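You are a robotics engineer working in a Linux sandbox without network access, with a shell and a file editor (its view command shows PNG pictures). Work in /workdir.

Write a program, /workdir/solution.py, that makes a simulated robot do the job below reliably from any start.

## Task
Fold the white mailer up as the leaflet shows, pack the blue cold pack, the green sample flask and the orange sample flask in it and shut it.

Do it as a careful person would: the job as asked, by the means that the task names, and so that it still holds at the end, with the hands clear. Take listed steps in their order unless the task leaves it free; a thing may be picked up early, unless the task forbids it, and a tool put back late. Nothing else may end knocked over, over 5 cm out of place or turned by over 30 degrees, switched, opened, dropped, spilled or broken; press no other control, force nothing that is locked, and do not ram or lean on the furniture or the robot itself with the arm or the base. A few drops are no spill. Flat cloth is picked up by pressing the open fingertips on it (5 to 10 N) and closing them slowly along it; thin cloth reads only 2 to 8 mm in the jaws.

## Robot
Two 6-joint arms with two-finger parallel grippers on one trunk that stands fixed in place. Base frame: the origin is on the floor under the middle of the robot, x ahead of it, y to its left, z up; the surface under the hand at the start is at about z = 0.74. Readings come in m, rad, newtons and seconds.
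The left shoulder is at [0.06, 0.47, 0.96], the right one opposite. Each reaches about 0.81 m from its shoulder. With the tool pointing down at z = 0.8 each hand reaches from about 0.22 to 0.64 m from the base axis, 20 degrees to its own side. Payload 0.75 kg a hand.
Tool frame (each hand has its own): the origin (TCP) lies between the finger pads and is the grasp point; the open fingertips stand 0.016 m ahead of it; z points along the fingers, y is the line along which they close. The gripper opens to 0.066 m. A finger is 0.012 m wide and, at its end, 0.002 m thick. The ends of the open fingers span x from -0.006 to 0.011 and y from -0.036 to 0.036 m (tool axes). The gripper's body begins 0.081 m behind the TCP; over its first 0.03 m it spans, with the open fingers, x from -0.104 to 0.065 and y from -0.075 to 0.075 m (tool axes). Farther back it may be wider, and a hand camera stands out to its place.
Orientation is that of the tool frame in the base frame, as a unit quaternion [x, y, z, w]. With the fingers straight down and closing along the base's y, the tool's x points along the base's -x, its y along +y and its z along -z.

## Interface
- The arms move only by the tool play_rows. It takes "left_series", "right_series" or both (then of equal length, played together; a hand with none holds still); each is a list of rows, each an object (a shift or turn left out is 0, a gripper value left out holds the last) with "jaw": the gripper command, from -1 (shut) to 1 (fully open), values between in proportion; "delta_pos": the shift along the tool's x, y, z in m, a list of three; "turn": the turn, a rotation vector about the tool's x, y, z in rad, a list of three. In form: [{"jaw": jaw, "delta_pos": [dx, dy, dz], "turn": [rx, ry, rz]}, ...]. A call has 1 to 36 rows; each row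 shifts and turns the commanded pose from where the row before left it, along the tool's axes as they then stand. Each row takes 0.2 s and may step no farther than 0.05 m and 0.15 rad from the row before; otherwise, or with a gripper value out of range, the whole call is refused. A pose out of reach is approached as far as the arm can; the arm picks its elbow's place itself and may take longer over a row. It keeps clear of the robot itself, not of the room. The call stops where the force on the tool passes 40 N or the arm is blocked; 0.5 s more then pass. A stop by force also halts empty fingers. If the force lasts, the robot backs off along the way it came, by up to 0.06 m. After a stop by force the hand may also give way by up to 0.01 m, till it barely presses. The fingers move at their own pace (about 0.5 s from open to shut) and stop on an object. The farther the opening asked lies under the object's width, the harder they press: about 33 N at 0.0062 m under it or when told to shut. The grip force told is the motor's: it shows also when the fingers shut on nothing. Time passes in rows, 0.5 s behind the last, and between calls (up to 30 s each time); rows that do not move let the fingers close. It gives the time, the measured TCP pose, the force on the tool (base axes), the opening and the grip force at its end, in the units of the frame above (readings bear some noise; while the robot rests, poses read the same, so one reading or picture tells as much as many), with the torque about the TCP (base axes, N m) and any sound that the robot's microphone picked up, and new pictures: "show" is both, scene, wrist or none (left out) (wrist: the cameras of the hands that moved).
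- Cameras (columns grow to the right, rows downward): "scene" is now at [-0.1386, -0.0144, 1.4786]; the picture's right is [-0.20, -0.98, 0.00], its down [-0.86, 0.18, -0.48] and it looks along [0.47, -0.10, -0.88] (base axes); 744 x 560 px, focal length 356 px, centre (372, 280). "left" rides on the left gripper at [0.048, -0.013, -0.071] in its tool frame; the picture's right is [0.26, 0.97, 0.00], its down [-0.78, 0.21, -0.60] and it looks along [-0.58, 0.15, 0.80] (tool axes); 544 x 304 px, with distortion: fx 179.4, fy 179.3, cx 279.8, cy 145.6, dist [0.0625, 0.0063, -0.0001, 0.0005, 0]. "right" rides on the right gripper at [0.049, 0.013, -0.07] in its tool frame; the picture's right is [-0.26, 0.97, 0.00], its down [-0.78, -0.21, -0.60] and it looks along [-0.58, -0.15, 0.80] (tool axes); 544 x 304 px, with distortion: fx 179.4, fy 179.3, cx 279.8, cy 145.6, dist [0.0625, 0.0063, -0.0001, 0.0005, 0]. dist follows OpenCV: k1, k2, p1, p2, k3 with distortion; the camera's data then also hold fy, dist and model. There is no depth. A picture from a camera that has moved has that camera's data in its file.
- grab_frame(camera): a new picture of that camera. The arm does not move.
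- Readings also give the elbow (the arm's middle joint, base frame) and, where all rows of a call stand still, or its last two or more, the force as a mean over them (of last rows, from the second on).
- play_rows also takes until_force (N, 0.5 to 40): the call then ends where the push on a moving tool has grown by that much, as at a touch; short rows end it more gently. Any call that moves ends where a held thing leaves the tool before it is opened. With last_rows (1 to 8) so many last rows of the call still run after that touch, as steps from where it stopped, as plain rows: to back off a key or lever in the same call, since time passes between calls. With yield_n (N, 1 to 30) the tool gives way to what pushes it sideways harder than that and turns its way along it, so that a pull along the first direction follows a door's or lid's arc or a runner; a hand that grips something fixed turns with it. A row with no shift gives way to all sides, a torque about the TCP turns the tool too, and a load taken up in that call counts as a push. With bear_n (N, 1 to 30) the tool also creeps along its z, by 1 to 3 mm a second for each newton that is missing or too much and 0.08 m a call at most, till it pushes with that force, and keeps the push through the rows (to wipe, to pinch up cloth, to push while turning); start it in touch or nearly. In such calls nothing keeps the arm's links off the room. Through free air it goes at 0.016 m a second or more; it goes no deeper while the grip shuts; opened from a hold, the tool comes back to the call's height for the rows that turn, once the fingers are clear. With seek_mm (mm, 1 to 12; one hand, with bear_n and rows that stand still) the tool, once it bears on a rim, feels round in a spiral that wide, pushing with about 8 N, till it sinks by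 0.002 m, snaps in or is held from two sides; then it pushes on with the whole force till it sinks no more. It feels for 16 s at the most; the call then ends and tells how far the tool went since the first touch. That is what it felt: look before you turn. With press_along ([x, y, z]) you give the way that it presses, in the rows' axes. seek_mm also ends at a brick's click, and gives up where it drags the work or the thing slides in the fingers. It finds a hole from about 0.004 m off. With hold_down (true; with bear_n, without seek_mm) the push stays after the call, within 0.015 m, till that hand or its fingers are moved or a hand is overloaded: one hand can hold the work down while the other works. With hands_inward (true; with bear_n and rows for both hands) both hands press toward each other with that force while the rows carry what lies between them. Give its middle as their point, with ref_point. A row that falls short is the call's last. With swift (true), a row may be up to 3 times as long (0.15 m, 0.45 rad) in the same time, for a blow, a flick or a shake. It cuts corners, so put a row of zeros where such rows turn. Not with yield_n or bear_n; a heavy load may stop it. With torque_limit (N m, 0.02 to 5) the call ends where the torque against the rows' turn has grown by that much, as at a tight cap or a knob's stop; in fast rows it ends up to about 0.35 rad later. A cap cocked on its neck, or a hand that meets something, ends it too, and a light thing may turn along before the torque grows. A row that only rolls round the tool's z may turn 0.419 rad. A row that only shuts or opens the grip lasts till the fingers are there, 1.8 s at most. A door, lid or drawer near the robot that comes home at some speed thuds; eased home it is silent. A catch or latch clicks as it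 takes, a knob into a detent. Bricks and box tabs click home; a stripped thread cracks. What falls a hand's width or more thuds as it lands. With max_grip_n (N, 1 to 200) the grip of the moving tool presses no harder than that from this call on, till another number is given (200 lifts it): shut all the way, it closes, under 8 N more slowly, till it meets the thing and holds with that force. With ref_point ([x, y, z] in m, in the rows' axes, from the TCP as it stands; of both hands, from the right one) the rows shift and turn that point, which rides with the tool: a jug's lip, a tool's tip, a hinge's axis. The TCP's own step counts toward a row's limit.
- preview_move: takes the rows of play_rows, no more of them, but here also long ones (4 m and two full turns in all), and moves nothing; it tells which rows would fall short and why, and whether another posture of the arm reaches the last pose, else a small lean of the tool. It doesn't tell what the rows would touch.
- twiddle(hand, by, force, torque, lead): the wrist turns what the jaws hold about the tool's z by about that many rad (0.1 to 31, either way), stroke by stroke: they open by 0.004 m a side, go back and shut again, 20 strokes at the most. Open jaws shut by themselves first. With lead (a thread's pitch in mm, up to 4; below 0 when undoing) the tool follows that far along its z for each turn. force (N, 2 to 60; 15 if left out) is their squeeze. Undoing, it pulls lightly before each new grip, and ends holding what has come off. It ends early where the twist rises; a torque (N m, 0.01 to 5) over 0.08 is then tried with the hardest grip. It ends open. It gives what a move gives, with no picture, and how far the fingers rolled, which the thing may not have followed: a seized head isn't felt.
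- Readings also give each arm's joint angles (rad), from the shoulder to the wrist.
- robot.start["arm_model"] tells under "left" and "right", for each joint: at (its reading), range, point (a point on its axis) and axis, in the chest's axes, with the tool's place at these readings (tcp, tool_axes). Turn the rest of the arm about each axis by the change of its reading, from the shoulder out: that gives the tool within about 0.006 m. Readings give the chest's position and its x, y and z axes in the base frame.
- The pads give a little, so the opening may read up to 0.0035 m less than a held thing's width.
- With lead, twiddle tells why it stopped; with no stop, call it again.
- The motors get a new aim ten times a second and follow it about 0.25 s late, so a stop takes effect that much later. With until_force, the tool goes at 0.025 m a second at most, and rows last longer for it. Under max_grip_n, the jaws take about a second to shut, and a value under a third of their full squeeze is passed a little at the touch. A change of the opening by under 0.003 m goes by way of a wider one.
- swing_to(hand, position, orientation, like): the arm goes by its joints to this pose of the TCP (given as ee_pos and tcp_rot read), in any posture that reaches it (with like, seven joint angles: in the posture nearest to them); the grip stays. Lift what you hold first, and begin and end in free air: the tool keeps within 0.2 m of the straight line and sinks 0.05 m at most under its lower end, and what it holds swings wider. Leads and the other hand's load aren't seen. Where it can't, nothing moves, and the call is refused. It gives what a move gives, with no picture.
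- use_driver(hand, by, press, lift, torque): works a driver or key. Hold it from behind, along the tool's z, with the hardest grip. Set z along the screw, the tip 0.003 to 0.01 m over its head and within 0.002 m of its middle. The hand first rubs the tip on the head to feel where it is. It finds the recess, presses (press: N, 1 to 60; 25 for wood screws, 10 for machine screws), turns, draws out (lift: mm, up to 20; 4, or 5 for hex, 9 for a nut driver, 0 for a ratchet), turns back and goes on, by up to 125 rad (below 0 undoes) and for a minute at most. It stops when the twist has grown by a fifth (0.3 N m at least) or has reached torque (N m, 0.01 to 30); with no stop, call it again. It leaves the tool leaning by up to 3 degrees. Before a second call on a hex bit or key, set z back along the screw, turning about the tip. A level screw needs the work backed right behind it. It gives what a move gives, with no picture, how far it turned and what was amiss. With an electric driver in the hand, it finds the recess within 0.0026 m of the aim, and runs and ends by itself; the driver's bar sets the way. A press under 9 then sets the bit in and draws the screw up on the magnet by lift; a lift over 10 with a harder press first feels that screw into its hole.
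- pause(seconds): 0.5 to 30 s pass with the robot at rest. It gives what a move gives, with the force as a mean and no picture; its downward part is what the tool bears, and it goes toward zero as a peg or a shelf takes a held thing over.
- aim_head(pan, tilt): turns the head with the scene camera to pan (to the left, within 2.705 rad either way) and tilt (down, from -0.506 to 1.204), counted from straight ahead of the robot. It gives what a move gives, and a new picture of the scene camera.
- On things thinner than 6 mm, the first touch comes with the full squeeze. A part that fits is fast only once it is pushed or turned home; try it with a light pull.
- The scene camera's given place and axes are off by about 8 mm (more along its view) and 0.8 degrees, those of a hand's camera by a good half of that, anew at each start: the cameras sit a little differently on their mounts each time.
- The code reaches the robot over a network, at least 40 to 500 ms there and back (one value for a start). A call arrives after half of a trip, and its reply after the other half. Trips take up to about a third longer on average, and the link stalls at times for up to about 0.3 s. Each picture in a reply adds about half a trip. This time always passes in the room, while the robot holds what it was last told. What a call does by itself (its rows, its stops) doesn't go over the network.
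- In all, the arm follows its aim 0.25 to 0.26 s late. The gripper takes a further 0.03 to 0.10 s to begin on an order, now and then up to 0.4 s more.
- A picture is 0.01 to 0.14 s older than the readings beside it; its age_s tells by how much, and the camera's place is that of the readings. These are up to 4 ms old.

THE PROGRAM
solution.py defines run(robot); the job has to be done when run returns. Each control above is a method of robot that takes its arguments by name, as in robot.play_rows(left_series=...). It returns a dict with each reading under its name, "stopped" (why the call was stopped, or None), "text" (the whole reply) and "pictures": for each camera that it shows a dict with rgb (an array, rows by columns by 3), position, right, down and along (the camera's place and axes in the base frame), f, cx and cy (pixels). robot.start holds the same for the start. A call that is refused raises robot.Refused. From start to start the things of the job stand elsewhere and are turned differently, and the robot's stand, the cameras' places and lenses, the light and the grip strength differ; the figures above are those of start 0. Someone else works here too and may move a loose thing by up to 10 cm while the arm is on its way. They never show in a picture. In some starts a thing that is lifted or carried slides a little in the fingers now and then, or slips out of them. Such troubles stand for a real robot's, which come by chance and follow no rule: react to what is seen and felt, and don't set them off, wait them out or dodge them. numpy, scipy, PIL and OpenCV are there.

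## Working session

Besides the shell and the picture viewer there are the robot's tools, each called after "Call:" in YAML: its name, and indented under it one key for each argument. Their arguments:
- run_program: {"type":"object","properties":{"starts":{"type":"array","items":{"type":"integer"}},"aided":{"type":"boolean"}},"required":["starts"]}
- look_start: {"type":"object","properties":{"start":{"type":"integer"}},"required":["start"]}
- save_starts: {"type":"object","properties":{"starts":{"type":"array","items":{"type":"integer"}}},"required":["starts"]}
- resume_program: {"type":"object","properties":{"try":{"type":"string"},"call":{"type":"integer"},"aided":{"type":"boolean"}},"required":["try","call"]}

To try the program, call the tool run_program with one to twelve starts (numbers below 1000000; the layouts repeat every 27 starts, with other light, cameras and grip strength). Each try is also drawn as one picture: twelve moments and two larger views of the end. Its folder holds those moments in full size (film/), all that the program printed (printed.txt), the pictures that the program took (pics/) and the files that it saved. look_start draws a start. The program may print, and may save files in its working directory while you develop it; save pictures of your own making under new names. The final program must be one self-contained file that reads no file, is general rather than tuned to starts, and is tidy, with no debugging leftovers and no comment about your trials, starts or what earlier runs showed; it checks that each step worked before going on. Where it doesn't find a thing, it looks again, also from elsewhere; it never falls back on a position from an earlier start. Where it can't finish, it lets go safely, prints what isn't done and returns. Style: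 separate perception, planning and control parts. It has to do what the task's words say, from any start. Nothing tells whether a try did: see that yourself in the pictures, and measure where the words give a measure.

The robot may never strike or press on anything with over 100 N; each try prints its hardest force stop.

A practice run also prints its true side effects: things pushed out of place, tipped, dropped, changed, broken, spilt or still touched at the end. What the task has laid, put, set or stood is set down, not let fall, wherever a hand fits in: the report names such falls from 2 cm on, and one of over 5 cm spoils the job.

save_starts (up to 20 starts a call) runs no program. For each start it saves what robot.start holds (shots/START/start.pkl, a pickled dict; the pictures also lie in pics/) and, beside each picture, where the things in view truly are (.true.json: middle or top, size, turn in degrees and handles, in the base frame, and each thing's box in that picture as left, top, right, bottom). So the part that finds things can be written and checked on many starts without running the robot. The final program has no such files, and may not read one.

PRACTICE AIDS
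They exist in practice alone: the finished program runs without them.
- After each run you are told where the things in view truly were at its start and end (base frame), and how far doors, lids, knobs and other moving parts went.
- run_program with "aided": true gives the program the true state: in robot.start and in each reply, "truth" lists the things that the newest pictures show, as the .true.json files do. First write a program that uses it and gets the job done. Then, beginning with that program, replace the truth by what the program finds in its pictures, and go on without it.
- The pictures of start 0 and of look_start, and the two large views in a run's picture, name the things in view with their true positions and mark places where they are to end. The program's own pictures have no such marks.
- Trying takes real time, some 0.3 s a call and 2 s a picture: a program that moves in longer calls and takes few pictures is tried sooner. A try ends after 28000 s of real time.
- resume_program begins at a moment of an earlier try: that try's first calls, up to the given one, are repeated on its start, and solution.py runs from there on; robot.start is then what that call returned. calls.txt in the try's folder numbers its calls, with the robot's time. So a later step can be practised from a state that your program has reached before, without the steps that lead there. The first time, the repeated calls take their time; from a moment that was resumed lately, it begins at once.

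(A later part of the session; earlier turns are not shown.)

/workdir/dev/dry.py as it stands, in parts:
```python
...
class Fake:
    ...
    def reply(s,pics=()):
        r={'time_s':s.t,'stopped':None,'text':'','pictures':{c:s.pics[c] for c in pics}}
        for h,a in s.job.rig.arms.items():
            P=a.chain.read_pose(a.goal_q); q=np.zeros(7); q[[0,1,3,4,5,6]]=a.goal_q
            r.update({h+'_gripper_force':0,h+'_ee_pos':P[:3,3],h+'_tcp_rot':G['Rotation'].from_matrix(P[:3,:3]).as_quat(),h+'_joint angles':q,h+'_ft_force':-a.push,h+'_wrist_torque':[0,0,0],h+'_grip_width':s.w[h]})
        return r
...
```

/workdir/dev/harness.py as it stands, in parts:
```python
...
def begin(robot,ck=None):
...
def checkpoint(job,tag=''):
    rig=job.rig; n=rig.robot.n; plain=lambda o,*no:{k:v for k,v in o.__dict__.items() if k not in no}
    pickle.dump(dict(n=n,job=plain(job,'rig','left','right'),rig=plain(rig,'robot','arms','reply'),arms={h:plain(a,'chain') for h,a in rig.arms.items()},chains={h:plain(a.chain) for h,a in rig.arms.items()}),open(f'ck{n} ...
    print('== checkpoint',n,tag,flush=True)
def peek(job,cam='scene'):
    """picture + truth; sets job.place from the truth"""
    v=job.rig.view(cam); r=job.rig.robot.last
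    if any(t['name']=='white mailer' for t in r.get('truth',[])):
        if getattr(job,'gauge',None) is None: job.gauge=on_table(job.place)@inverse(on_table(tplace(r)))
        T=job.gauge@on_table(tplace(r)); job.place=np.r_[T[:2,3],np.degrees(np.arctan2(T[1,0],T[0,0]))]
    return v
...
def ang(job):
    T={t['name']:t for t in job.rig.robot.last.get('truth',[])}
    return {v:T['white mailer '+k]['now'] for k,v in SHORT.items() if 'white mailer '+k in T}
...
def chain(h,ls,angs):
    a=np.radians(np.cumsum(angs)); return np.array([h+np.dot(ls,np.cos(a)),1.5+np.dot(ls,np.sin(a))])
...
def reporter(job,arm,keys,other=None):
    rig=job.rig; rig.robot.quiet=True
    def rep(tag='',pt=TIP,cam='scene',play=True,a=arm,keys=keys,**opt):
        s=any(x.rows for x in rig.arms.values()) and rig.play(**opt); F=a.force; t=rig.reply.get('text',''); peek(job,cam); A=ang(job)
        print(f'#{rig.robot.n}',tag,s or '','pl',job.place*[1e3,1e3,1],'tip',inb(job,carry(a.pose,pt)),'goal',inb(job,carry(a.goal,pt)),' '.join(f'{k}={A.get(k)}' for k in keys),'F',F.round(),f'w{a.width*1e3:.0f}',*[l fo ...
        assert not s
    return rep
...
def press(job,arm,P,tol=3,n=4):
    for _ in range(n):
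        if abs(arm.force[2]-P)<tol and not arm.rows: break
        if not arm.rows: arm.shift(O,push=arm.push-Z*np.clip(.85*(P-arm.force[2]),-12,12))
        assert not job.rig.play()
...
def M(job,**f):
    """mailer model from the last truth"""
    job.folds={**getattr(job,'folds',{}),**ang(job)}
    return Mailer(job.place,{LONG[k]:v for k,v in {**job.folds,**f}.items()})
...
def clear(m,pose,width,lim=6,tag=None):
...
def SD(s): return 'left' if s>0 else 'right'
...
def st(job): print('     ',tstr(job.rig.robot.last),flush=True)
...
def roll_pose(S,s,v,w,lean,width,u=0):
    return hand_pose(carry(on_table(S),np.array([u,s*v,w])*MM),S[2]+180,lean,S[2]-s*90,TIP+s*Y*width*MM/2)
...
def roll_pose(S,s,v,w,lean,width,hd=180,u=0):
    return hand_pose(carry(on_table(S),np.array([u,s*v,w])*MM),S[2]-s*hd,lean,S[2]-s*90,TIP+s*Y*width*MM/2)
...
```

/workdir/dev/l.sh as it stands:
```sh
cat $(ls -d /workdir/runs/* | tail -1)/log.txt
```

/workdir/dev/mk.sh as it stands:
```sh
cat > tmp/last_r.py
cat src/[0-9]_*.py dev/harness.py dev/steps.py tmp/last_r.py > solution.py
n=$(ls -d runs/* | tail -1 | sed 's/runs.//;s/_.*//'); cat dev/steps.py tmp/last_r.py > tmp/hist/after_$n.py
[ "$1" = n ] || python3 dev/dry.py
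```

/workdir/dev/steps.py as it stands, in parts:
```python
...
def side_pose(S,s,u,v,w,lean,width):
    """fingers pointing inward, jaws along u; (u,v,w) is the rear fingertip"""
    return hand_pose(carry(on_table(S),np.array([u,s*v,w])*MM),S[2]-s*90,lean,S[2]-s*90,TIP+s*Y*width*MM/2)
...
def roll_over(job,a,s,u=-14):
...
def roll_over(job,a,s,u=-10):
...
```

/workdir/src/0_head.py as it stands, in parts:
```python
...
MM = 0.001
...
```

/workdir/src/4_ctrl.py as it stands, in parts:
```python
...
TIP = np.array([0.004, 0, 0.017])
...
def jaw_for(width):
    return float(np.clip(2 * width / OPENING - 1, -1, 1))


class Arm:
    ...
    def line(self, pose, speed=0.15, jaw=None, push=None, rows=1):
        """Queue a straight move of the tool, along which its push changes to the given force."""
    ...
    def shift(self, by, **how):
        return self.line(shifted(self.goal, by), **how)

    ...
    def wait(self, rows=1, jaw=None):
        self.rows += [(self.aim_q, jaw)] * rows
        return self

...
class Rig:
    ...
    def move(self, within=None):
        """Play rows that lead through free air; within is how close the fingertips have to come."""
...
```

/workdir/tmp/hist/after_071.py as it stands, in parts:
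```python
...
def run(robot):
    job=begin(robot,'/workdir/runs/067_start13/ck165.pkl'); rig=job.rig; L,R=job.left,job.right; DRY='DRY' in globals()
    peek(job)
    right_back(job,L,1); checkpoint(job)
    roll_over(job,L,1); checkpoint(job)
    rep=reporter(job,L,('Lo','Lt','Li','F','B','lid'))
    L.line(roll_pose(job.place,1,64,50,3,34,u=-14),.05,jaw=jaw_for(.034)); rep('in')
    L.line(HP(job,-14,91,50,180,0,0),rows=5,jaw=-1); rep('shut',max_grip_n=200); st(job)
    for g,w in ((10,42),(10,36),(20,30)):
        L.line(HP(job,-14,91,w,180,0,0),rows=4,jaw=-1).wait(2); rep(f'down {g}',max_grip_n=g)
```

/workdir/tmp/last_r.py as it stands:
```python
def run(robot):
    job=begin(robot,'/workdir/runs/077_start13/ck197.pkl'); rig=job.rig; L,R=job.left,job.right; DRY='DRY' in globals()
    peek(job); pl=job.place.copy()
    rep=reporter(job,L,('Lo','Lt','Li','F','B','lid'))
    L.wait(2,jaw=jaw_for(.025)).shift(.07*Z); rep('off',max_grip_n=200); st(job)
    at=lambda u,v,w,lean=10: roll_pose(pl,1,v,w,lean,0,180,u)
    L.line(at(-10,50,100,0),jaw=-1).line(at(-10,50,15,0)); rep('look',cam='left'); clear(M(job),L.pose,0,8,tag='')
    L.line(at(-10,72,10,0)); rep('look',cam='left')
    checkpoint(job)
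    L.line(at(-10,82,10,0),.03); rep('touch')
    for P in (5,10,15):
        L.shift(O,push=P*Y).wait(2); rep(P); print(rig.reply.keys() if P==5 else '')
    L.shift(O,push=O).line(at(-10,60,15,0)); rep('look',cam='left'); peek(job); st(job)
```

Call:
resume_program:
  try: "077_start13"
  call: 197
  aided: true

```text
start 13: the program ran to its end; ended at 274 s after 18 calls; force stops 0; side effects: sample box front is still touched; sample box left inner is still touched; picture: runs/079_start13/film.png
truly, at the start (base frame, m): white mailer middle [0.295, -0.243, 0.741], turned -92.0 degrees; blue cold pack middle [0.355, 0.093, 0.748], turned 11.0 degrees; white mailer inside top [0.299, -0.243, 0.743], turned -92.0 degrees; green sample flask middle [0.508, -0.024, 0.749], turned -65.0 degrees; orange sample flask middle [0.545, -0.453, 0.749], turned -124.0 degrees; white mailer right back ear middle [0.386, -0.362, 0.741], turned to 0.0 degrees (shut 90.0, open 0.0); white mailer right lid wing middle [0.482, -0.359, 0.741], turned to 0.0 degrees (shut 90.0, open 0.0); white mailer left inner wall middle [0.303, -0.031, 0.741], turned to 0.0 degrees (shut 90.0, open 0.0); white mailer left wall top middle [0.301, -0.071, 0.741], turned to 0.0 degrees (shut 90.0, open 0.0); white mailer left outer wall middle [0.3, -0.112, 0.741], turned to -0.0 degrees (shut 90.0, open 0.0); white mailer right wall top middle [0.289, -0.414, 0.741], turned to 0.0 degrees (shut 90.0, open 0.0); white mailer right outer wall middle [0.291, -0.374, 0.741], turned to -0.0 degrees (shut 90.0, open 0.0); white mailer right inner wall middle [0.288, -0.455, 0.741], turned to 0.0 degrees (shut 90.0, open 0.0); white mailer back wall middle [0.392, -0.246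, 0.741], turned to -0.0 degrees (shut 90.0, open 0.0); white mailer lid middle [0.487, -0.249, 0.741], turned to -0.0 degrees (shut 90.0, open 0.0); white mailer left front ear middle [0.204, -0.123, 0.741], turned to -0.0 degrees (shut 90.0, open 0.0)
truly, at the end (base frame, m): white mailer middle [0.303, -0.114, 0.741], turned -89.0 degrees; blue cold pack middle [0.315, 0.128, 0.748], turned 24.0 degrees; white mailer inside top [0.307, -0.114, 0.743], turned -89.0 degrees; green sample flask middle [0.509, -0.021, 0.749], turned -63.0 degrees; orange sample flask middle [0.54, -0.388, 0.749], turned -125.0 degrees; white mailer left inner wall middle [0.302, -0.043, 0.788], turned to 87.0 degrees (shut 90.0, open 0.0); white mailer left outer wall middle [0.301, -0.02, 0.779], turned to 88.0 degrees (shut 90.0, open 0.0); white mailer right front ear middle [0.247, -0.232, 0.778], turned to 0.3 degrees (shut 90.0, open 0.0); white mailer left wall top middle [0.301, -0.022, 0.818], turned to 64.5 degrees (shut 90.0, open 0.0); white mailer front wall middle [0.244, -0.116, 0.779], turned to 90.3 degrees (shut 90.0, open 0.0); white mailer back wall middle [0.365, -0.113, 0.779], turned to 86.2 degrees (shut 90.0, open 0.0); white mailer right outer wall middle [0.306, -0.245, 0.742], turned to 0.5 degrees (shut 90.0, open 0.0); white mailer right wall top middle [0.306, -0.286, 0.742], turned to 0.2 degrees (shut 90.0, open 0.0); white mailer lid middle [0.376, -0.113, 0.873], turned to -5.0 degrees (shut 90.0, open 0.0); white mailer left lid wing middle [0.368, -0.004, 0.874], turned to 11.0 degrees (shut 90.0, open 0.0); white mailer right back ear middle [0.378, -0.227, 0.777], turned to -25.5 degrees (shut 90.0, open 0.0)
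truly, parts that move: white mailer right back ear turns from 90 (shut) to 0 (open) degrees: 0 at the start, -25.5 to 0 on the way, -25.5 at the end; white mailer right lid wing turns from 90 (shut) to 0 (open) degrees: 0 at the start, -1 to 0 on the way, -1 at the end; white mailer left inner wall turns from 90 (shut) to 0 (open) degrees: 0 at the start, 0 to 109.7 on the way, 87 at the end; white mailer left wall top turns from 90 (shut) to 0 (open) degrees: 0 at the start, 0 to 69.3 on the way, 64.5 at the end; white mailer left outer wall turns from 90 (shut) to 0 (open) degrees: -0 at the start, -0 to 89.9 on the way, 88 at the end; white mailer right wall top turns from 90 (shut) to 0 (open) degrees: 0 at the start, 0 to 0.2 on the way, 0.2 at the end; white mailer right outer wall turns from 90 (shut) to 0 (open) degrees: -0 at the start, -0 to 0.6 on the way, 0.5 at the end; white mailer right inner wall turns from 90 (shut) to 0 (open) degrees: 0 at the start, 0 to 0.1 on the way, 0 at the end
```

```bash
cd /workdir; sh dev/l.sh | cut -c1-320; ls runs/079*/pics
```

```text
#198 t0 grab scene base [0.31, -0.124, 0.741] yaw 0 tilt 0 | F=90 B=86 RBe=-26 Lo=90 Lt=69 Li=110 Ro=0 lid=-5 Rw=-1 
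#200 off  pl [ 315.2 -122.5   -0.3] tip [ -9.   89.8 104.2] goal [ -6.8  88.  110. ] Lo=89.9 Lt=69.2 Li=109.7 F=90.4 B=86.5 lid=-4.7 F [-1. -0. -6.] w25
      base [0.31, -0.124, 0.741] yaw 0 tilt 0 | F=90 B=86 RBe=-26 Lo=90 Lt=69 Li=110 Ro=0 lid=-5 Rw=-1
#202 look  pl [ 315.2 -122.5   -0.3] tip [-10.2  50.2  16.3] goal [-9.6 50.1 15. ] Lo=89.9 Lt=69.3 Li=109.6 F=89.8 B=86.4 lid=-4.8 F [ 1. -2.  3.] w0
   clear  f-/left inner 7
#204 look  pl [ 310.4 -115.9    0.7] tip [-15.3  58.5   3.6] goal [-3.6 65.5 10. ] Lo=89.5 Lt=68.4 Li=104.1 F=89.9 B=86.4 lid=-4.8 F [  7. -28.  -9.] w0
== checkpoint 204 
#206 touch  pl [ 306.6 -109.5    1.6] tip [-15.1  56.5   7.1] goal [ 1.5 69.1 10. ] Lo=89.4 Lt=67.9 Li=103.0 F=89.9 B=86.4 lid=-4.8 F [  6. -31.  -9.] w0
#208 5  pl [ 307.4 -103.9    1.4] tip [-13.3  57.6   9.9] goal [ 0.3 63.5 10. ] Lo=89.5 Lt=67.5 Li=104.5 F=89.8 B=86.4 lid=-4.8 F [ -5. -12.  -8.] w0
dict_keys(['stopped', 'text', 'time_s', 'left_ee_pos', 'left_tcp_rot', 'left_ft_force', 'left_mean force', 'left_wrist_torque', 'left_grip_width', 'left_gripper_force', 'left_joint angles', 'left_elbow', 'right_ee_pos', 'right_tcp_rot', 'right_ft_force', 'right_mean force', 'right_wrist_torque', 'right_grip_width', 'ri
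#210 10  pl [ 310.4 -101.3    0.8] tip [-12.9  60.2  10.4] goal [-3.4 60.9 10. ] Lo=89.6 Lt=67.1 Li=106.7 F=89.7 B=86.4 lid=-4.8 F [ -7. -19.  -6.] w0

#212 15  pl [313.6 -98.1  -0.1] tip [-11.6  64.1  11.1] goal [-7.6 57.7 10. ] Lo=89.8 Lt=67.0 Li=109.7 F=89.6 B=86.4 lid=-4.8 F [ -6. -28.  -7.] w0

#214 look  pl [ 308.4 -112.5    1.2] tip [-6.8 50.  15.1] goal [-1.4 50.1 15. ] Lo=88.1 Lt=64.5 Li=87.0 F=90.3 B=86.2 lid=-5.0 F [-7. 15.  2.] w0
      base [0.303, -0.114, 0.741] yaw 1 tilt 0 | F=90 B=86 RBe=-26 Lo=88 Lt=64 Li=87 Ro=0 lid=-5 Lw=11
238_scene.json
238_scene.png
239_scene.json
239_scene.png
241_scene.json
241_scene.png
243_left.json
243_left.png
245_left.json
245_left.png
247_scene.json
247_scene.png
249_scene.json
249_scene.png
251_scene.json
251_scene.png
253_scene.json
253_scene.png
255_left.json
255_left.png
256_scene.json
256_scene.png
```

```bash
cd /workdir; python3 -c "
from PIL import Image
import numpy as np
a=[Image.open(f'runs/079_start13/pics/{n}_left.png').convert('RGB') for n in (243,245)]
a=[Image.fromarray((np.clip(np.asarray(i)/np.percentile(np.asarray(i),99),0,1)**.6*255).astype('uint8')).resize((1360,760),Image.BICUBIC) for i in a]
o=Image.new('RGB',(1360,1520)); o.paste(a[0],(0,0)); o.paste(a[1],(0,760)); o.save('tmp/a.png')"
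```

```text
(no output)
```

View /workdir/tmp/a.png

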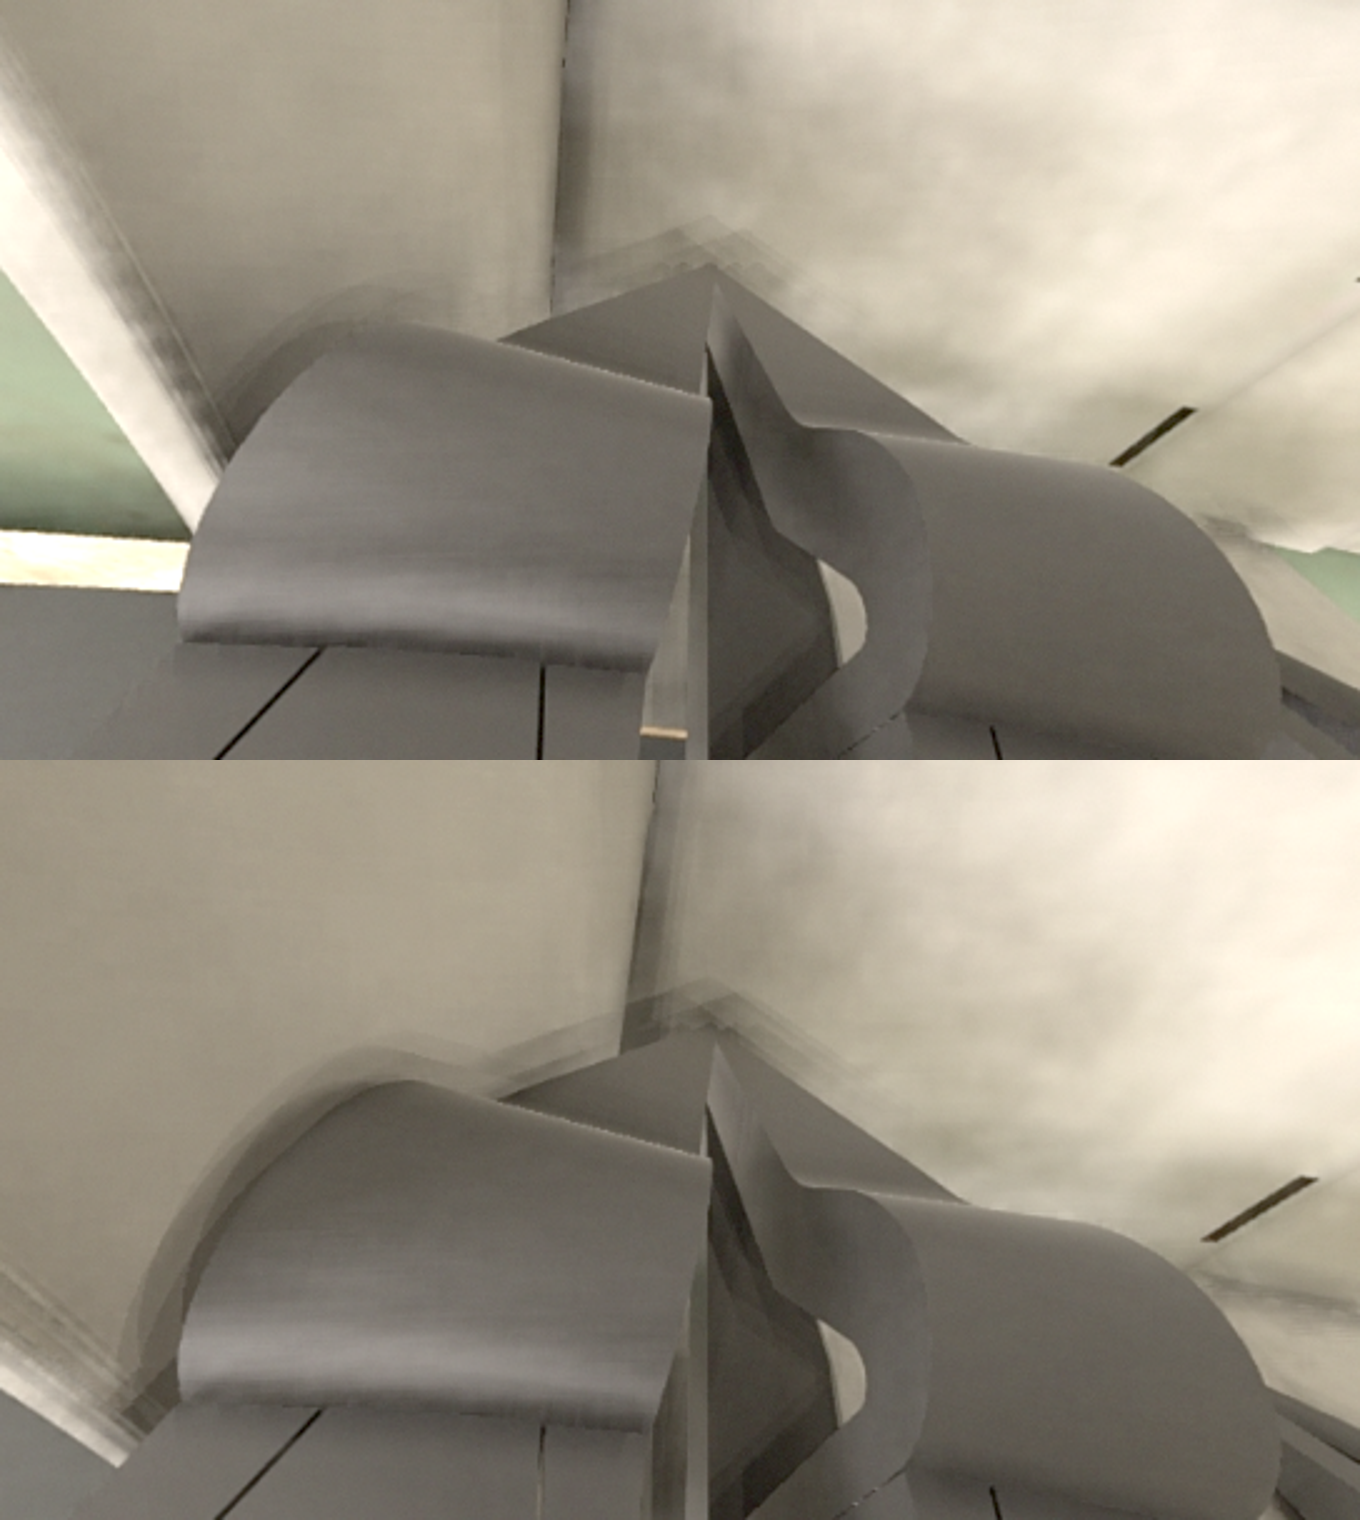

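```bash
cd /workdir; cat >> dev/steps.py <<'E'
def right_back(job,a,s,to=44):
    k=SD(s)[0].upper(); rep=reporter(job,a,(k+'o',k+'t',k+'i',k+'Fe',k+'Be','F','B','lid',k+'w')); pl=job.place.copy(); pt=TIP+s*Y*.033
    def go(*pts,tag=None):
        for u,v,w,lean,width in pts: a.line(side_pose(pl,s,u,v,w,lean,width),.08,jaw=jaw_for(width*MM))
        rep(tag or (u,v,w),pt); clear(M(job),a.pose,a.width,3,tag='')
    go((30,152,92,45,0),(100,152,100,48,66))
    go((100,110,112,50,66))
    go((53,110,112,50,66))
    go((to,110,112,50,66))
    go((66,112,112,50,66),(66,156,98,45,66))
    go((0,156,92,42,0))
E
cat > tmp/r.py <<'E'
def run(robot):
    job=begin(robot,'/workdir/runs/067_start13/ck165.pkl'); rig=job.rig; L,R=job.left,job.right; DRY='DRY' in globals()
    peek(job); right_back(job,L,1); checkpoint(job)
    roll_over(job,L,1); checkpoint(job); pl=job.place.copy()
    rep=reporter(job,L,('Lo','Lt','Li','F','B','lid'))
    L.wait(2,jaw=jaw_for(.025)).shift(.07*Z); rep('off',max_grip_n=200); st(job)
    at=lambda u,v,w,lean=10: roll_pose(pl,1,v,w,lean,0,180,u)
    L.line(at(-5,87,100),jaw=-1).line(at(-5,87,86),.05); rig.move(within=.002); rep('above')
    L.line(at(-5,87,78),.03); rep('touch')
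    for P in (8,16):
        press(job,L,P); print([l for l in rig.reply['text'].split('\n') if ':' not in l or 'sound' in l]); rep(P)
    L.shift(O,push=O).shift(.03*Z); rep('off'); st(job); checkpoint(job)
E
sh dev/mk.sh < tmp/r.py
```

```text
dry ok, sim s 28
```

Call:
resume_program:
  try: "067_start13"
  call: 165
  aided: true

```text
start 13: the program ran to its end; ended at 270 s after 45 calls; force stops 0; side effects: sample box front is still touched; picture: runs/080_start13/film.png
truly, at the start (base frame, m): white mailer middle [0.295, -0.243, 0.741], turned -92.0 degrees; blue cold pack middle [0.355, 0.093, 0.748], turned 11.0 degrees; white mailer inside top [0.299, -0.243, 0.743], turned -92.0 degrees; green sample flask middle [0.508, -0.024, 0.749], turned -65.0 degrees; orange sample flask middle [0.545, -0.453, 0.749], turned -124.0 degrees; white mailer right back ear middle [0.386, -0.362, 0.741], turned to 0.0 degrees (shut 90.0, open 0.0); white mailer right lid wing middle [0.482, -0.359, 0.741], turned to 0.0 degrees (shut 90.0, open 0.0); white mailer left inner wall middle [0.303, -0.031, 0.741], turned to 0.0 degrees (shut 90.0, open 0.0); white mailer left wall top middle [0.301, -0.071, 0.741], turned to 0.0 degrees (shut 90.0, open 0.0); white mailer left outer wall middle [0.3, -0.112, 0.741], turned to -0.0 degrees (shut 90.0, open 0.0); white mailer right wall top middle [0.289, -0.414, 0.741], turned to 0.0 degrees (shut 90.0, open 0.0); white mailer right outer wall middle [0.291, -0.374, 0.741], turned to -0.0 degrees (shut 90.0, open 0.0); white mailer right inner wall middle [0.288, -0.455, 0.741], turned to 0.0 degrees (shut 90.0, open 0.0); white mailer back wall middle [0.392, -0.246, 0.741], turned to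 -0.0 degrees (shut 90.0, open 0.0); white mailer lid middle [0.487, -0.249, 0.741], turned to -0.0 degrees (shut 90.0, open 0.0); white mailer left front ear middle [0.204, -0.123, 0.741], turned to -0.0 degrees (shut 90.0, open 0.0)
truly, at the end (base frame, m): white mailer middle [0.309, -0.124, 0.741], turned -90.0 degrees; blue cold pack middle [0.315, 0.128, 0.748], turned 24.0 degrees; white mailer inside top [0.313, -0.124, 0.743], turned -90.0 degrees; orange sample flask middle [0.54, -0.388, 0.749], turned -125.0 degrees; white mailer left wall top middle [0.309, -0.034, 0.818], turned to 69.4 degrees (shut 90.0, open 0.0); white mailer right front ear middle [0.251, -0.241, 0.778], turned to 0.3 degrees (shut 90.0, open 0.0); white mailer front wall middle [0.25, -0.124, 0.779], turned to 90.3 degrees (shut 90.0, open 0.0); white mailer left lid wing middle [0.376, -0.014, 0.873], turned to 8.9 degrees (shut 90.0, open 0.0); white mailer left inner wall middle [0.309, -0.038, 0.782], turned to 109.2 degrees (shut 90.0, open 0.0); white mailer left outer wall middle [0.309, -0.031, 0.779], turned to 89.9 degrees (shut 90.0, open 0.0); white mailer left back ear middle [0.344, -0.034, 0.779], turned to 89.6 degrees (shut 90.0, open 0.0); white mailer right outer wall middle [0.309, -0.255, 0.742], turned to 0.5 degrees (shut 90.0, open 0.0); white mailer lid middle [0.381, -0.124, 0.873], turned to -4.9 degrees (shut 90.0, open 0.0); white mailer right wall top middle [0.309, -0.296, 0.742], turned to 0.2 degrees (shut 90.0, open 0.0); white mailer back wall middle [0.37, -0.124, 0.779], turned to 86.7 degrees (shut 90.0, open 0.0); white mailer right back ear middle [0.382, -0.238, 0.777], turned to -25.5 degrees (shut 90.0, open 0.0)
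truly, parts that move: white mailer right back ear turns from 90 (shut) to 0 (open) degrees: 0 at the start, -25.5 to 0 on the way, -25.5 at the end; white mailer right lid wing turns from 90 (shut) to 0 (open) degrees: 0 at the start, 0 to 0 on the way, 0 at the end; white mailer left inner wall turns from 90 (shut) to 0 (open) degrees: 0 at the start, 0 to 110.7 on the way, 109.2 at the end; white mailer left wall top turns from 90 (shut) to 0 (open) degrees: 0 at the start, 0 to 98.6 on the way, 69.4 at the end; white mailer left outer wall turns from 90 (shut) to 0 (open) degrees: -0 at the start, -0 to 90.3 on the way, 89.9 at the end; white mailer right wall top turns from 90 (shut) to 0 (open) degrees: 0 at the start, 0 to 0.2 on the way, 0.2 at the end; white mailer right outer wall turns from 90 (shut) to 0 (open) degrees: -0 at the start, -0 to 0.6 on the way, 0.5 at the end; white mailer right inner wall turns from 90 (shut) to 0 (open) degrees: 0 at the start, 0 to 0 on the way, 0 at the end
```

```bash
cd /workdir; sh dev/l.sh | cut -c1-260
```

```text
#166 t0 grab scene base [0.313, -0.128, 0.741] yaw -2 tilt 0 | F=91 B=81 LFe=88 LBe=84 RBe=-25 Lo=66 Lt=3 Li=23 Ro=1 Lw=12 
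#168 (100, 152, 100)  pl [ 318.2 -126.5   -2.1] tip [ 97.2 152.8 100.5] goal [100. 152. 100.] Lo=54.2 Lt=2.6 Li=23.2 LFe=87.5 LBe=80.4 F=90.5 B=80.6 lid=None Lw=12.0 F [-8.  6.  2.] w66
   clear  f-/left inner 1
#170 (100, 110, 112)  pl [ 318.2 -126.5   -2.1] tip [ 99.5 113.1 112.7] goal [100. 110. 112.] Lo=73.9 Lt=3.2 Li=23.5 LFe=88.6 LBe=85.4 F=90.5 B=79.2 lid=-5.1 Lw=12.0 F [-7.  8.  2.] w66
   clear  f-/left inner -0
#172 (53, 110, 112)  pl [ 316.7 -125.7   -1.4] tip [ 62.2 113.1 113.9] goal [ 56.  108.5 112. ] Lo=72.3 Lt=4.6 Li=26.4 LFe=88.6 LBe=87.7 F=90.7 B=None lid=-4.7 Lw=11.2 F [10. -7. -4.] w66
   clear  f+/left wing -1; f-/left inner -0
#174 (44, 110, 112)  pl [ 315.4 -124.9   -0.5] tip [ 60.1 113.2 115.5] goal [ 49.9 107.2 112. ] Lo=72.2 Lt=4.5 Li=26.2 LFe=88.8 LBe=87.8 F=91.5 B=None lid=-4.0 Lw=9.5 F [10. -6. -3.] w66
   clear  f+/left wing -1; f-/left inner -0
#176 (66, 156, 98)  pl [ 315.4 -124.9   -0.5] tip [ 71.1 152.5  99.8] goal [ 73.3 152.5  98. ] Lo=52.9 Lt=3.1 Li=23.8 LFe=87.5 LBe=85.8 F=90.7 B=88.5 lid=None Lw=8.8 F [ 6. -7. -5.] w66
   clear  f-/left inner 0
#178 (0, 156, 92)  pl [ 315.4 -124.9   -0.5] tip [ 39.7 154.   94.5] goal [ 40.3 153.4  92. ] Lo=52.6 Lt=2.4 Li=23.0 LFe=87.5 LBe=85.6 F=90.7 B=88.2 lid=None Lw=8.8 F [ 8. -6. -5.] w0
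   clear  f+/left inner 1; f-/left inner 1
== checkpoint 178 
#180 (94, 88)  pl [ 315.6 -124.7   -0.7] tip [-9.8 95.5 90.7] goal [-10.6  93.8  88. ] Lo=87.4 Lt=2.7 Li=23.0 F=90.7 B=87.7 F [-5. 11.  2.] w30
   clear  f+/left inner -1
#182 (80, 87)  pl [ 316.2 -125.1   -0.8] tip [-10.   86.   88.8] goal [-11.3  80.1  87. ] Lo=90.3 Lt=14.9 Li=35.1 F=90.6 B=87.7 F [-6. 16.  3.] w33
   clear  f+/left inner -1
#184 (72, 80)  pl [ 316.4 -125.3   -1.1] tip [-8.3 76.2 84.5] goal [-11.8  72.3  80. ] Lo=90.3 Lt=40.4 Li=35.7 F=90.6 B=None F [-4. 13.  5.] w36
   clear  f+/left inner -1
#186 (62, 68)  pl [ 316.4 -125.5   -1.2] tip [-8.1 63.8 74.3] goal [-11.8  62.4  68. ] Lo=90.3 Lt=65.5 Li=37.2 F=90.6 B=87.6 F [-4. 11.  3.] w42
   clear  f+/left inner -1
#188 (50, 44)  pl [ 316.4 -125.3   -1.1] tip [-9.8 50.  48.3] goal [-11.5  50.3  44. ] Lo=88.2 Lt=91.5 Li=37.3 F=90.6 B=87.6 F [-6. 13.  3.] w50
   clear  f+/left inner -1
#190 (54, 20)  pl [ 316.4 -125.3   -1.1] tip [-12.4  52.3  24.9] goal [-11.6  54.3  20. ] Lo=89.0 Lt=97.8 Li=49.2 F=90.6 B=87.6 F [-6. 14.  3.] w46
   clear  f+/left inner -1
== checkpoint 190 
#192 (68, 26)  pl [ 316.6 -125.7   -1.4] tip [-13.9  66.9  24. ] goal [-12.3  68.6  26. ] Lo=90.0 Lt=98.6 Li=62.8 F=90.5 B=87.6 F [  8. -18.  -4.] w29
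   clear  f+/left inner -1
#194 (78, 34)  pl [ 315.4 -123.7   -0.5] tip [-14.8  74.2  27.4] goal [-10.   76.8  34. ] Lo=89.2 Lt=81.9 Li=86.6 F=90.5 B=87.6 F [  8. -21.  -8.] w20
   clear  f+/left inner -0; f-/left outer -1; f-/left top 1
#196 (85, 40)  pl [ 314.4 -122.3    0.1] tip [-14.3  82.1  32.3] goal [-8.1 82.5 40. ] Lo=90.0 Lt=69.3 Li=110.7 F=90.4 B=86.7 F [ 1. -8. -5.] w12
   clear  f-/left outer -1; f-/left top 1
== checkpoint 196 
#198 off  pl [ 314.4 -122.3    0.1] tip [ -9.8  90.5 106.5] goal [ -8.1  88.5 110. ] Lo=89.9 Lt=69.3 Li=109.5 F=90.4 B=86.7 lid=-4.9 F [-0. -0. -6.] w25
      base [0.309, -0.124, 0.741] yaw 0 tilt 0 | F=90 B=87 LFe=90 LBe=90 Lo=90 Lt=69 Li=110 Ro=0 lid=-5 Lw=9
#201 above  pl [ 314.4 -122.3    0.1] tip [-6.1 88.2 84.8] goal [-5. 87. 86.] Lo=89.9 Lt=69.3 Li=109.5 F=90.4 B=86.7 lid=-4.9 F [-6. 10.  1.] w0
#203 touch  pl [ 314.4 -122.3    0.1] tip [-5.  86.5 79.2] goal [-5. 87. 78.] Lo=89.9 Lt=69.3 Li=109.4 F=90.4 B=86.7 lid=-4.9 F [ 1. -2.  3.] w0
[]
#205 8  pl [ 314.4 -122.3    0.1] tip [-4.9 86.5 78.7] goal [-5. 87. 78.] Lo=89.9 Lt=69.5 Li=109.2 F=90.3 B=86.7 lid=-4.9 F [ 0. -3.  9.] w0
[]
#208 16  pl [ 314.4 -122.3    0.1] tip [-4.7 86.6 78.6] goal [-5. 87. 78.] Lo=89.8 Lt=69.7 Li=109.0 F=90.3 B=86.7 lid=-4.9 F [-1. -3. 14.] w0
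#210 off  pl [ 314.4 -122.3    0.1] tip [ -5.7  88.5 103.2] goal [ -5.  87. 108.] Lo=89.9 Lt=69.5 Li=109.2 F=90.3 B=86.7 lid=-4.9 F [ 0. -0. -5.] w0
      base [0.309, -0.124, 0.741] yaw 0 tilt 0 | F=90 B=87 LFe=90 LBe=90 Lo=90 Lt=70 Li=109 Ro=0 lid=-5 Lw=9
== checkpoint 210 
```

```bash
cd /workdir; cat > tmp/r.py <<'E'
def run(robot):
    job=begin(robot,'/workdir/runs/080_start13/ck196.pkl'); rig=job.rig; L,R=job.left,job.right; DRY='DRY' in globals()
    peek(job); pl=job.place.copy(); s=1
    rep=reporter(job,L,('Lo','Lt','Li','F','B'))
    def go(v,w,lean,width,**k):
        L.line(roll_pose(pl,s,v,w,lean,width,180,-10),.04,jaw=jaw_for(width*MM),**k); rep((v,w),TIP+s*Y*width*MM/2)
        A=ang(job)
        if 'Lt' in A and 'Li' in A and 'Lo' in A: print('      tab',chain(93,(75,7,76),(A['Lo'],A['Lt'],A['Li'])).round(2).tolist())
    go(72,25,-4,40); go(72,12,-8,45)
    for v in (80,84,87,90,94): go(v,12,-8,45)
    go(90,6,-8,45)
    go(75,12,-8,45)
    go(90,12,-8,45)
    go(75,12,-8,45)
    L.shift(.09*Z); rep('off')
E
sh dev/mk.sh < tmp/r.py
```

```text
dry ok, sim s 12
```

Call:
resume_program:
  try: "080_start13"
  call: 196
  aided: true

```text
start 13: the program ran to its end; ended at 276 s after 25 calls; force stops 0; side effects: sample box front is still touched; picture: runs/081_start13/film.png
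truly, at the start (base frame, m): white mailer middle [0.295, -0.243, 0.741], turned -92.0 degrees; blue cold pack middle [0.355, 0.093, 0.748], turned 11.0 degrees; white mailer inside top [0.299, -0.243, 0.743], turned -92.0 degrees; green sample flask middle [0.508, -0.024, 0.749], turned -65.0 degrees; orange sample flask middle [0.545, -0.453, 0.749], turned -124.0 degrees; white mailer right back ear middle [0.386, -0.362, 0.741], turned to 0.0 degrees (shut 90.0, open 0.0); white mailer right lid wing middle [0.482, -0.359, 0.741], turned to 0.0 degrees (shut 90.0, open 0.0); white mailer left inner wall middle [0.303, -0.031, 0.741], turned to 0.0 degrees (shut 90.0, open 0.0); white mailer left wall top middle [0.301, -0.071, 0.741], turned to 0.0 degrees (shut 90.0, open 0.0); white mailer left outer wall middle [0.3, -0.112, 0.741], turned to -0.0 degrees (shut 90.0, open 0.0); white mailer right wall top middle [0.289, -0.414, 0.741], turned to 0.0 degrees (shut 90.0, open 0.0); white mailer right outer wall middle [0.291, -0.374, 0.741], turned to -0.0 degrees (shut 90.0, open 0.0); white mailer right inner wall middle [0.288, -0.455, 0.741], turned to 0.0 degrees (shut 90.0, open 0.0); white mailer back wall middle [0.392, -0.246, 0.741], turned to -0.0 degrees (shut 90.0, open 0.0); white mailer lid middle [0.487, -0.249, 0.741], turned to -0.0 degrees (shut 90.0, open 0.0); white mailer left front ear middle [0.204, -0.123, 0.741], turned to -0.0 degrees (shut 90.0, open 0.0)
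truly, at the end (base frame, m): white mailer middle [0.307, -0.122, 0.741], turned -89.0 degrees; blue cold pack middle [0.315, 0.128, 0.748], turned 24.0 degrees; white mailer inside top [0.311, -0.122, 0.743], turned -89.0 degrees; orange sample flask middle [0.54, -0.388, 0.749], turned -125.0 degrees; white mailer left wall top middle [0.306, -0.032, 0.817], turned to 77.5 degrees (shut 90.0, open 0.0); white mailer right front ear middle [0.251, -0.24, 0.778], turned to 0.3 degrees (shut 90.0, open 0.0); white mailer front wall middle [0.249, -0.123, 0.779], turned to 90.2 degrees (shut 90.0, open 0.0); white mailer left inner wall middle [0.306, -0.036, 0.781], turned to 101.8 degrees (shut 90.0, open 0.0); white mailer left lid wing middle [0.372, -0.011, 0.873], turned to 8.9 degrees (shut 90.0, open 0.0); white mailer left outer wall middle [0.306, -0.029, 0.779], turned to 89.7 degrees (shut 90.0, open 0.0); white mailer left back ear middle [0.34, -0.031, 0.779], turned to 89.5 degrees (shut 90.0, open 0.0); white mailer right outer wall middle [0.31, -0.253, 0.742], turned to 0.5 degrees (shut 90.0, open 0.0); white mailer lid middle [0.379, -0.121, 0.873], turned to -4.9 degrees (shut 90.0, open 0.0); white mailer right wall top middle [0.311, -0.294, 0.742], turned to 0.2 degrees (shut 90.0, open 0.0); white mailer back wall middle [0.369, -0.121, 0.779], turned to 86.7 degrees (shut 90.0, open 0.0); white mailer right back ear middle [0.382, -0.234, 0.777], turned to -25.5 degrees (shut 90.0, open 0.0)
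truly, parts that move: white mailer right back ear turns from 90 (shut) to 0 (open) degrees: 0 at the start, -25.5 to 0 on the way, -25.5 at the end; white mailer right lid wing turns from 90 (shut) to 0 (open) degrees: 0 at the start, 0 to 0 on the way, 0 at the end; white mailer left inner wall turns from 90 (shut) to 0 (open) degrees: 0 at the start, 0 to 110.7 on the way, 101.8 at the end; white mailer left wall top turns from 90 (shut) to 0 (open) degrees: 0 at the start, 0 to 98.6 on the way, 77.5 at the end; white mailer left outer wall turns from 90 (shut) to 0 (open) degrees: -0 at the start, -0 to 90.3 on the way, 89.7 at the end; white mailer right wall top turns from 90 (shut) to 0 (open) degrees: 0 at the start, 0 to 0.2 on the way, 0.2 at the end; white mailer right outer wall turns from 90 (shut) to 0 (open) degrees: -0 at the start, -0 to 0.6 on the way, 0.5 at the end; white mailer right inner wall turns from 90 (shut) to 0 (open) degrees: 0 at the start, 0 to 0 on the way, 0 at the end
```

```bash
cd /workdir; sh dev/l.sh | cut -c1-260
```

```text
#197 t0 grab scene base [0.309, -0.124, 0.741] yaw 0 tilt 0 | F=90 B=87 LFe=90 LBe=90 RBe=-26 Lo=90 Lt=69 Li=110 Ro=0 Lw=9 
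#199 (72, 25)  pl [ 314.4 -122.3    0.1] tip [-10.1  72.7  26.6] goal [-10.  72.  25.] Lo=89.9 Lt=69.3 Li=109.6 F=90.4 B=86.7 F [-7. 16.  1.] w40
      tab [85.0, 3.0]
#201 (72, 12)  pl [ 314.4 -122.3    0.1] tip [-9.7 73.  13.2] goal [-10.  72.  12.] Lo=89.9 Lt=69.3 Li=109.5 F=90.4 B=86.7 F [-8. 16.  2.] w45
      tab [84.86, 3.01]
#203 (80, 12)  pl [ 314.4 -122.3    0.1] tip [-11.5  79.9   8.5] goal [-10.  80.  12.] Lo=89.9 Lt=69.3 Li=109.5 F=90.4 B=86.7 F [  7. -19.  -5.] w45
      tab [84.86, 3.01]
#205 (84, 12)  pl [ 314.4 -122.3    0.1] tip [-11.5  83.7   9.4] goal [-10.  84.  12.] Lo=89.9 Lt=69.2 Li=109.5 F=90.4 B=86.7 F [  8. -19.  -5.] w45
      tab [84.73, 3.02]
#207 (87, 12)  pl [ 314.4 -122.3    0.1] tip [-11.8  84.3   9.5] goal [-10.  87.  12.] Lo=89.9 Lt=69.2 Li=109.7 F=90.4 B=86.7 F [  8. -20.  -6.] w46
      tab [85.0, 3.01]
#209 (90, 12)  pl [ 314.2 -121.7    0.4] tip [-12.3  85.7   9.5] goal [-9.3 89.5 12. ] Lo=90.0 Lt=70.6 Li=109.5 F=90.4 B=86.7 F [  8. -21.  -8.] w46
      tab [86.53, 2.83]
#211 (94, 12)  pl [ 312.4 -120.1    1.4] tip [-11.3  85.7   9.7] goal [-5.9 92.  12. ] Lo=90.0 Lt=70.6 Li=109.5 F=90.4 B=86.7 F [  7. -24.  -8.] w46
      tab [86.53, 2.83]
#213 (90, 6)  pl [ 313.2 -120.3    1. ] tip [-11.6  84.8   9.2] goal [-7.4 88.1  6. ] Lo=89.8 Lt=76.3 Li=103.9 F=90.3 B=86.7 F [-6. 14.  3.] w45
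      tab [86.47, 2.18]
#215 (75, 12)  pl [ 313.2 -120.3    1. ] tip [-8.3 74.2 13.5] goal [-7.6 73.1 12. ] Lo=89.8 Lt=76.4 Li=102.9 F=90.3 B=86.7 F [-6. 17.  2.] w45
      tab [85.27, 2.18]
#217 (90, 12)  pl [ 312.6 -120.3    1. ] tip [-9.6 85.5  9.7] goal [-6.8 88.1 12. ] Lo=89.8 Lt=77.5 Li=102.7 F=90.3 B=86.7 F [  8. -20.  -7.] w45
      tab [86.43, 2.04]
#219 (75, 12)  pl [ 312.6 -120.3    1. ] tip [-6.8 74.6 13.8] goal [-7.  73.1 12. ] Lo=89.7 Lt=77.5 Li=101.8 F=90.2 B=86.7 F [-7. 16.  2.] w45
      tab [85.24, 2.06]
#221 off  pl [ 312.6 -120.3    1. ] tip [ -6.5  97.5 100.9] goal [ -6.6  95.4 105.1] Lo=89.7 Lt=77.5 Li=101.8 F=90.2 B=86.7 F [ 0.  0. -5.] w45
```

```bash
cd /workdir; cat > tmp/r.py <<'E'
def run(robot):
    job=begin(robot,'/workdir/runs/080_start13/ck196.pkl'); rig=job.rig; L,R=job.left,job.right; DRY='DRY' in globals()
    peek(job); pl=job.place.copy(); s=1
    rep=reporter(job,L,('Lo','Lt','Li','F','B'))
    def tab():
        A=ang(job)
        if 'Lt' in A and 'Li' in A and 'Lo' in A: print('      tab',chain(93,(75,7,76),(A['Lo'],A['Lt'],A['Li'])).round(2).tolist())
    def go(v,w,lean,width,speed=.04,**k):
        L.line(roll_pose(pl,s,v,w,lean,width,180,-10),speed,jaw=jaw_for(width*MM),**k); rep((v,w),TIP+s*Y*width*MM/2); tab()
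    go(87,36,-6,30)
    go(91,24,-6,30,.02)
    go(93,10,-6,30,.02)
    go(75,12,-6,45)
    L.shift(.09*Z); rep('off'); tab(); pl=job.place.copy()
    at=lambda u,v,w,lean=10: roll_pose(pl,1,v,w,lean,0,180,u)
    L.line(at(-5,88,100),jaw=-1).line(at(-5,88,86),.05); rig.move(within=.002); rep('above')
    L.line(at(-5,88,77),.03); rep('touch'); tab()
    for P in (8,16,24):
        press(job,L,P); print([l for l in rig.reply['text'].split('\n') if ':' not in l or 'sound' in l]); rep(P); tab()
    L.shift(O,push=O).shift(.03*Z); rep('off'); tab(); st(job); checkpoint(job)
E
sh dev/mk.sh < tmp/r.py
```

```text
dry ok, sim s 13
```

Call:
resume_program:
  try: "080_start13"
  call: 196
  aided: true

```text
start 13: the program ran to its end; ended at 278 s after 25 calls; force stops 0; side effects: sample box front is still touched; picture: runs/082_start13/film.png
truly, at the start (base frame, m): white mailer middle [0.295, -0.243, 0.741], turned -92.0 degrees; blue cold pack middle [0.355, 0.093, 0.748], turned 11.0 degrees; white mailer inside top [0.299, -0.243, 0.743], turned -92.0 degrees; green sample flask middle [0.508, -0.024, 0.749], turned -65.0 degrees; orange sample flask middle [0.545, -0.453, 0.749], turned -124.0 degrees; white mailer right back ear middle [0.386, -0.362, 0.741], turned to 0.0 degrees (shut 90.0, open 0.0); white mailer right lid wing middle [0.482, -0.359, 0.741], turned to 0.0 degrees (shut 90.0, open 0.0); white mailer left inner wall middle [0.303, -0.031, 0.741], turned to 0.0 degrees (shut 90.0, open 0.0); white mailer left wall top middle [0.301, -0.071, 0.741], turned to 0.0 degrees (shut 90.0, open 0.0); white mailer left outer wall middle [0.3, -0.112, 0.741], turned to -0.0 degrees (shut 90.0, open 0.0); white mailer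 right wall top middle [0.289, -0.414, 0.741], turned to 0.0 degrees (shut 90.0, open 0.0); white mailer right outer wall middle [0.291, -0.374, 0.741], turned to -0.0 degrees (shut 90.0, open 0.0); white mailer right inner wall middle [0.288, -0.455, 0.741], turned to 0.0 degrees (shut 90.0, open 0.0); white mailer back wall middle [0.392, -0.246, 0.741], turned to -0.0 degrees (shut 90.0, open 0.0); white mailer lid middle [0.487, -0.249, 0.741], turned to -0.0 degrees (shut 90.0, open 0.0); white mailer left front ear middle [0.204, -0.123, 0.741], turned to -0.0 degrees (shut 90.0, open 0.0)
truly, at the end (base frame, m): white mailer middle [0.309, -0.124, 0.741], turned -90.0 degrees; blue cold pack middle [0.315, 0.128, 0.748], turned 24.0 degrees; white mailer inside top [0.313, -0.124, 0.743], turned -90.0 degrees; orange sample flask middle [0.54, -0.388, 0.749], turned -125.0 degrees; white mailer left wall top middle [0.309, -0.034, 0.818], turned to 69.4 degrees (shut 90.0, open 0.0); white mailer right front ear middle [0.251, -0.24, 0.778], turned to 0.3 degrees (shut 90.0, open 0.0); white mailer front wall middle [0.25, -0.124, 0.779], turned to 90.3 degrees (shut 90.0, open 0.0); white mailer left inner wall middle [0.309, -0.038, 0.782], turned to 109.2 degrees (shut 90.0, open 0.0); white mailer left outer wall middle [0.309, -0.031, 0.779], turned to 89.9 degrees (shut 90.0, open 0.0); white mailer left back ear middle [0.344, -0.034, 0.779], turned to 89.6 degrees (shut 90.0, open 0.0); white mailer right outer wall middle [0.309, -0.255, 0.742], turned to 0.5 degrees (shut 90.0, open 0.0); white mailer lid middle [0.381, -0.124, 0.873], turned to -4.9 degrees (shut 90.0, open 0.0); white mailer right wall top middle [0.309, -0.296, 0.742], turned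 to 0.2 degrees (shut 90.0, open 0.0); white mailer back wall middle [0.37, -0.124, 0.779], turned to 86.7 degrees (shut 90.0, open 0.0); white mailer right back ear middle [0.382, -0.238, 0.777], turned to -25.5 degrees (shut 90.0, open 0.0); white mailer right lid wing middle [0.381, -0.234, 0.873], turned to -0.9 degrees (shut 90.0, open 0.0)
truly, parts that move: white mailer right back ear turns from 90 (shut) to 0 (open) degrees: 0 at the start, -25.5 to 0 on the way, -25.5 at the end; white mailer right lid wing turns from 90 (shut) to 0 (open) degrees: 0 at the start, -1 to 0 on the way, -0.9 at the end; white mailer left inner wall turns from 90 (shut) to 0 (open) degrees: 0 at the start, 0 to 110.7 on the way, 109.2 at the end; white mailer left wall top turns from 90 (shut) to 0 (open) degrees: 0 at the start, 0 to 69.8 on the way, 69.4 at the end; white mailer left outer wall turns from 90 (shut) to 0 (open) degrees: -0 at the start, -0 to 90 on the way, 89.9 at the end; white mailer right wall top turns from 90 (shut) to 0 (open) degrees: 0 at the start, 0 to 0.2 on the way, 0.2 at the end; white mailer right outer wall turns from 90 (shut) to 0 (open) degrees: -0 at the start, -0 to 0.5 on the way, 0.5 at the end; white mailer right inner wall turns from 90 (shut) to 0 (open) degrees: 0 at the start, 0 to 0.1 on the way, 0 at the end
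```

```bash
cd /workdir; sh dev/l.sh | cut -c1-260
```

```text
#197 t0 grab scene base [0.309, -0.124, 0.741] yaw 0 tilt 0 | F=90 B=87 RBe=-26 Lo=90 Lt=69 Li=110 Ro=0 lid=-5 Rw=-1 
#199 (87, 36)  pl [ 314.4 -122.3    0.1] tip [-8.6 84.3 39.3] goal [-10.  87.  36.] Lo=89.9 Lt=69.2 Li=109.6 F=90.4 B=86.7 F [-5. 12.  1.] w30
      tab [84.87, 3.02]
#201 (91, 24)  pl [ 314.4 -122.3    0.1] tip [-10.9  84.4  29.1] goal [-10.  91.  24.] Lo=89.9 Lt=69.2 Li=109.6 F=90.4 B=86.7 F [  3. -12.   3.] w30
      tab [84.87, 3.02]
#203 (93, 10)  pl [ 314.4 -122.3    0.1] tip [-11.6  84.2  20.3] goal [-10.  93.  10.] Lo=89.9 Lt=69.2 Li=109.6 F=90.4 B=86.7 F [-2. -2.  6.] w30
      tab [84.87, 3.02]
#205 (75, 12)  pl [ 314.4 -122.3    0.1] tip [-8.9 76.2 13.7] goal [-10.  75.  12.] Lo=89.9 Lt=69.2 Li=109.6 F=90.4 B=86.7 F [-6. 16.  2.] w46
      tab [84.87, 3.02]
#207 off  pl [ 314.4 -122.3    0.1] tip [-11.6  99.2 101.6] goal [-10.   97.4 104.3] Lo=89.9 Lt=69.2 Li=109.6 F=90.4 B=86.7 F [ 1.  0. -5.] w46
      tab [84.87, 3.02]
#209 above  pl [ 314.4 -122.3    0.1] tip [-6.6 88.5 86.5] goal [-5. 88. 86.] Lo=89.9 Lt=69.3 Li=109.5 F=90.4 B=86.7 F [ 1. -3.  2.] w0
#211 touch  pl [ 314.4 -122.3    0.1] tip [-6.5 89.  78.7] goal [-5. 88. 77.] Lo=89.9 Lt=69.3 Li=109.5 F=90.4 B=86.7 F [-3.  2.  3.] w0
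      tab [84.86, 3.01]
[]
#213 8  pl [ 314.4 -122.3    0.1] tip [-6.4 88.7 78.3] goal [-5. 88. 77.] Lo=90.0 Lt=69.4 Li=109.4 F=90.3 B=86.7 F [ 2. -6. 10.] w0
      tab [84.86, 2.98]
[]
#215 16  pl [ 314.4 -122.3    0.1] tip [-6.3 88.9 78.3] goal [-5. 88. 77.] Lo=89.9 Lt=69.6 Li=109.2 F=90.3 B=86.7 F [ 1. -5. 14.] w0
      tab [84.85, 2.97]
[]
#219 24  pl [ 314.4 -122.3    0.1] tip [-6.4 89.2 78.2] goal [-5. 88. 77.] Lo=89.8 Lt=69.8 Li=108.8 F=90.3 B=86.7 F [  3. -11.  25.] w0
      tab [84.58, 2.97]
#221 off  pl [ 314.4 -122.3    0.1] tip [ -5.1  90.7 104.1] goal [ -5.  88. 107.] Lo=89.9 Lt=69.5 Li=109.2 F=90.3 B=86.7 F [-1. -0. -5.] w0
      tab [84.72, 2.99]
      base [0.309, -0.124, 0.741] yaw 0 tilt 0 | F=90 B=87 RBe=-26 Lo=90 Lt=70 Li=109 Ro=0 lid=-5 Rw=-1
== checkpoint 221 
```

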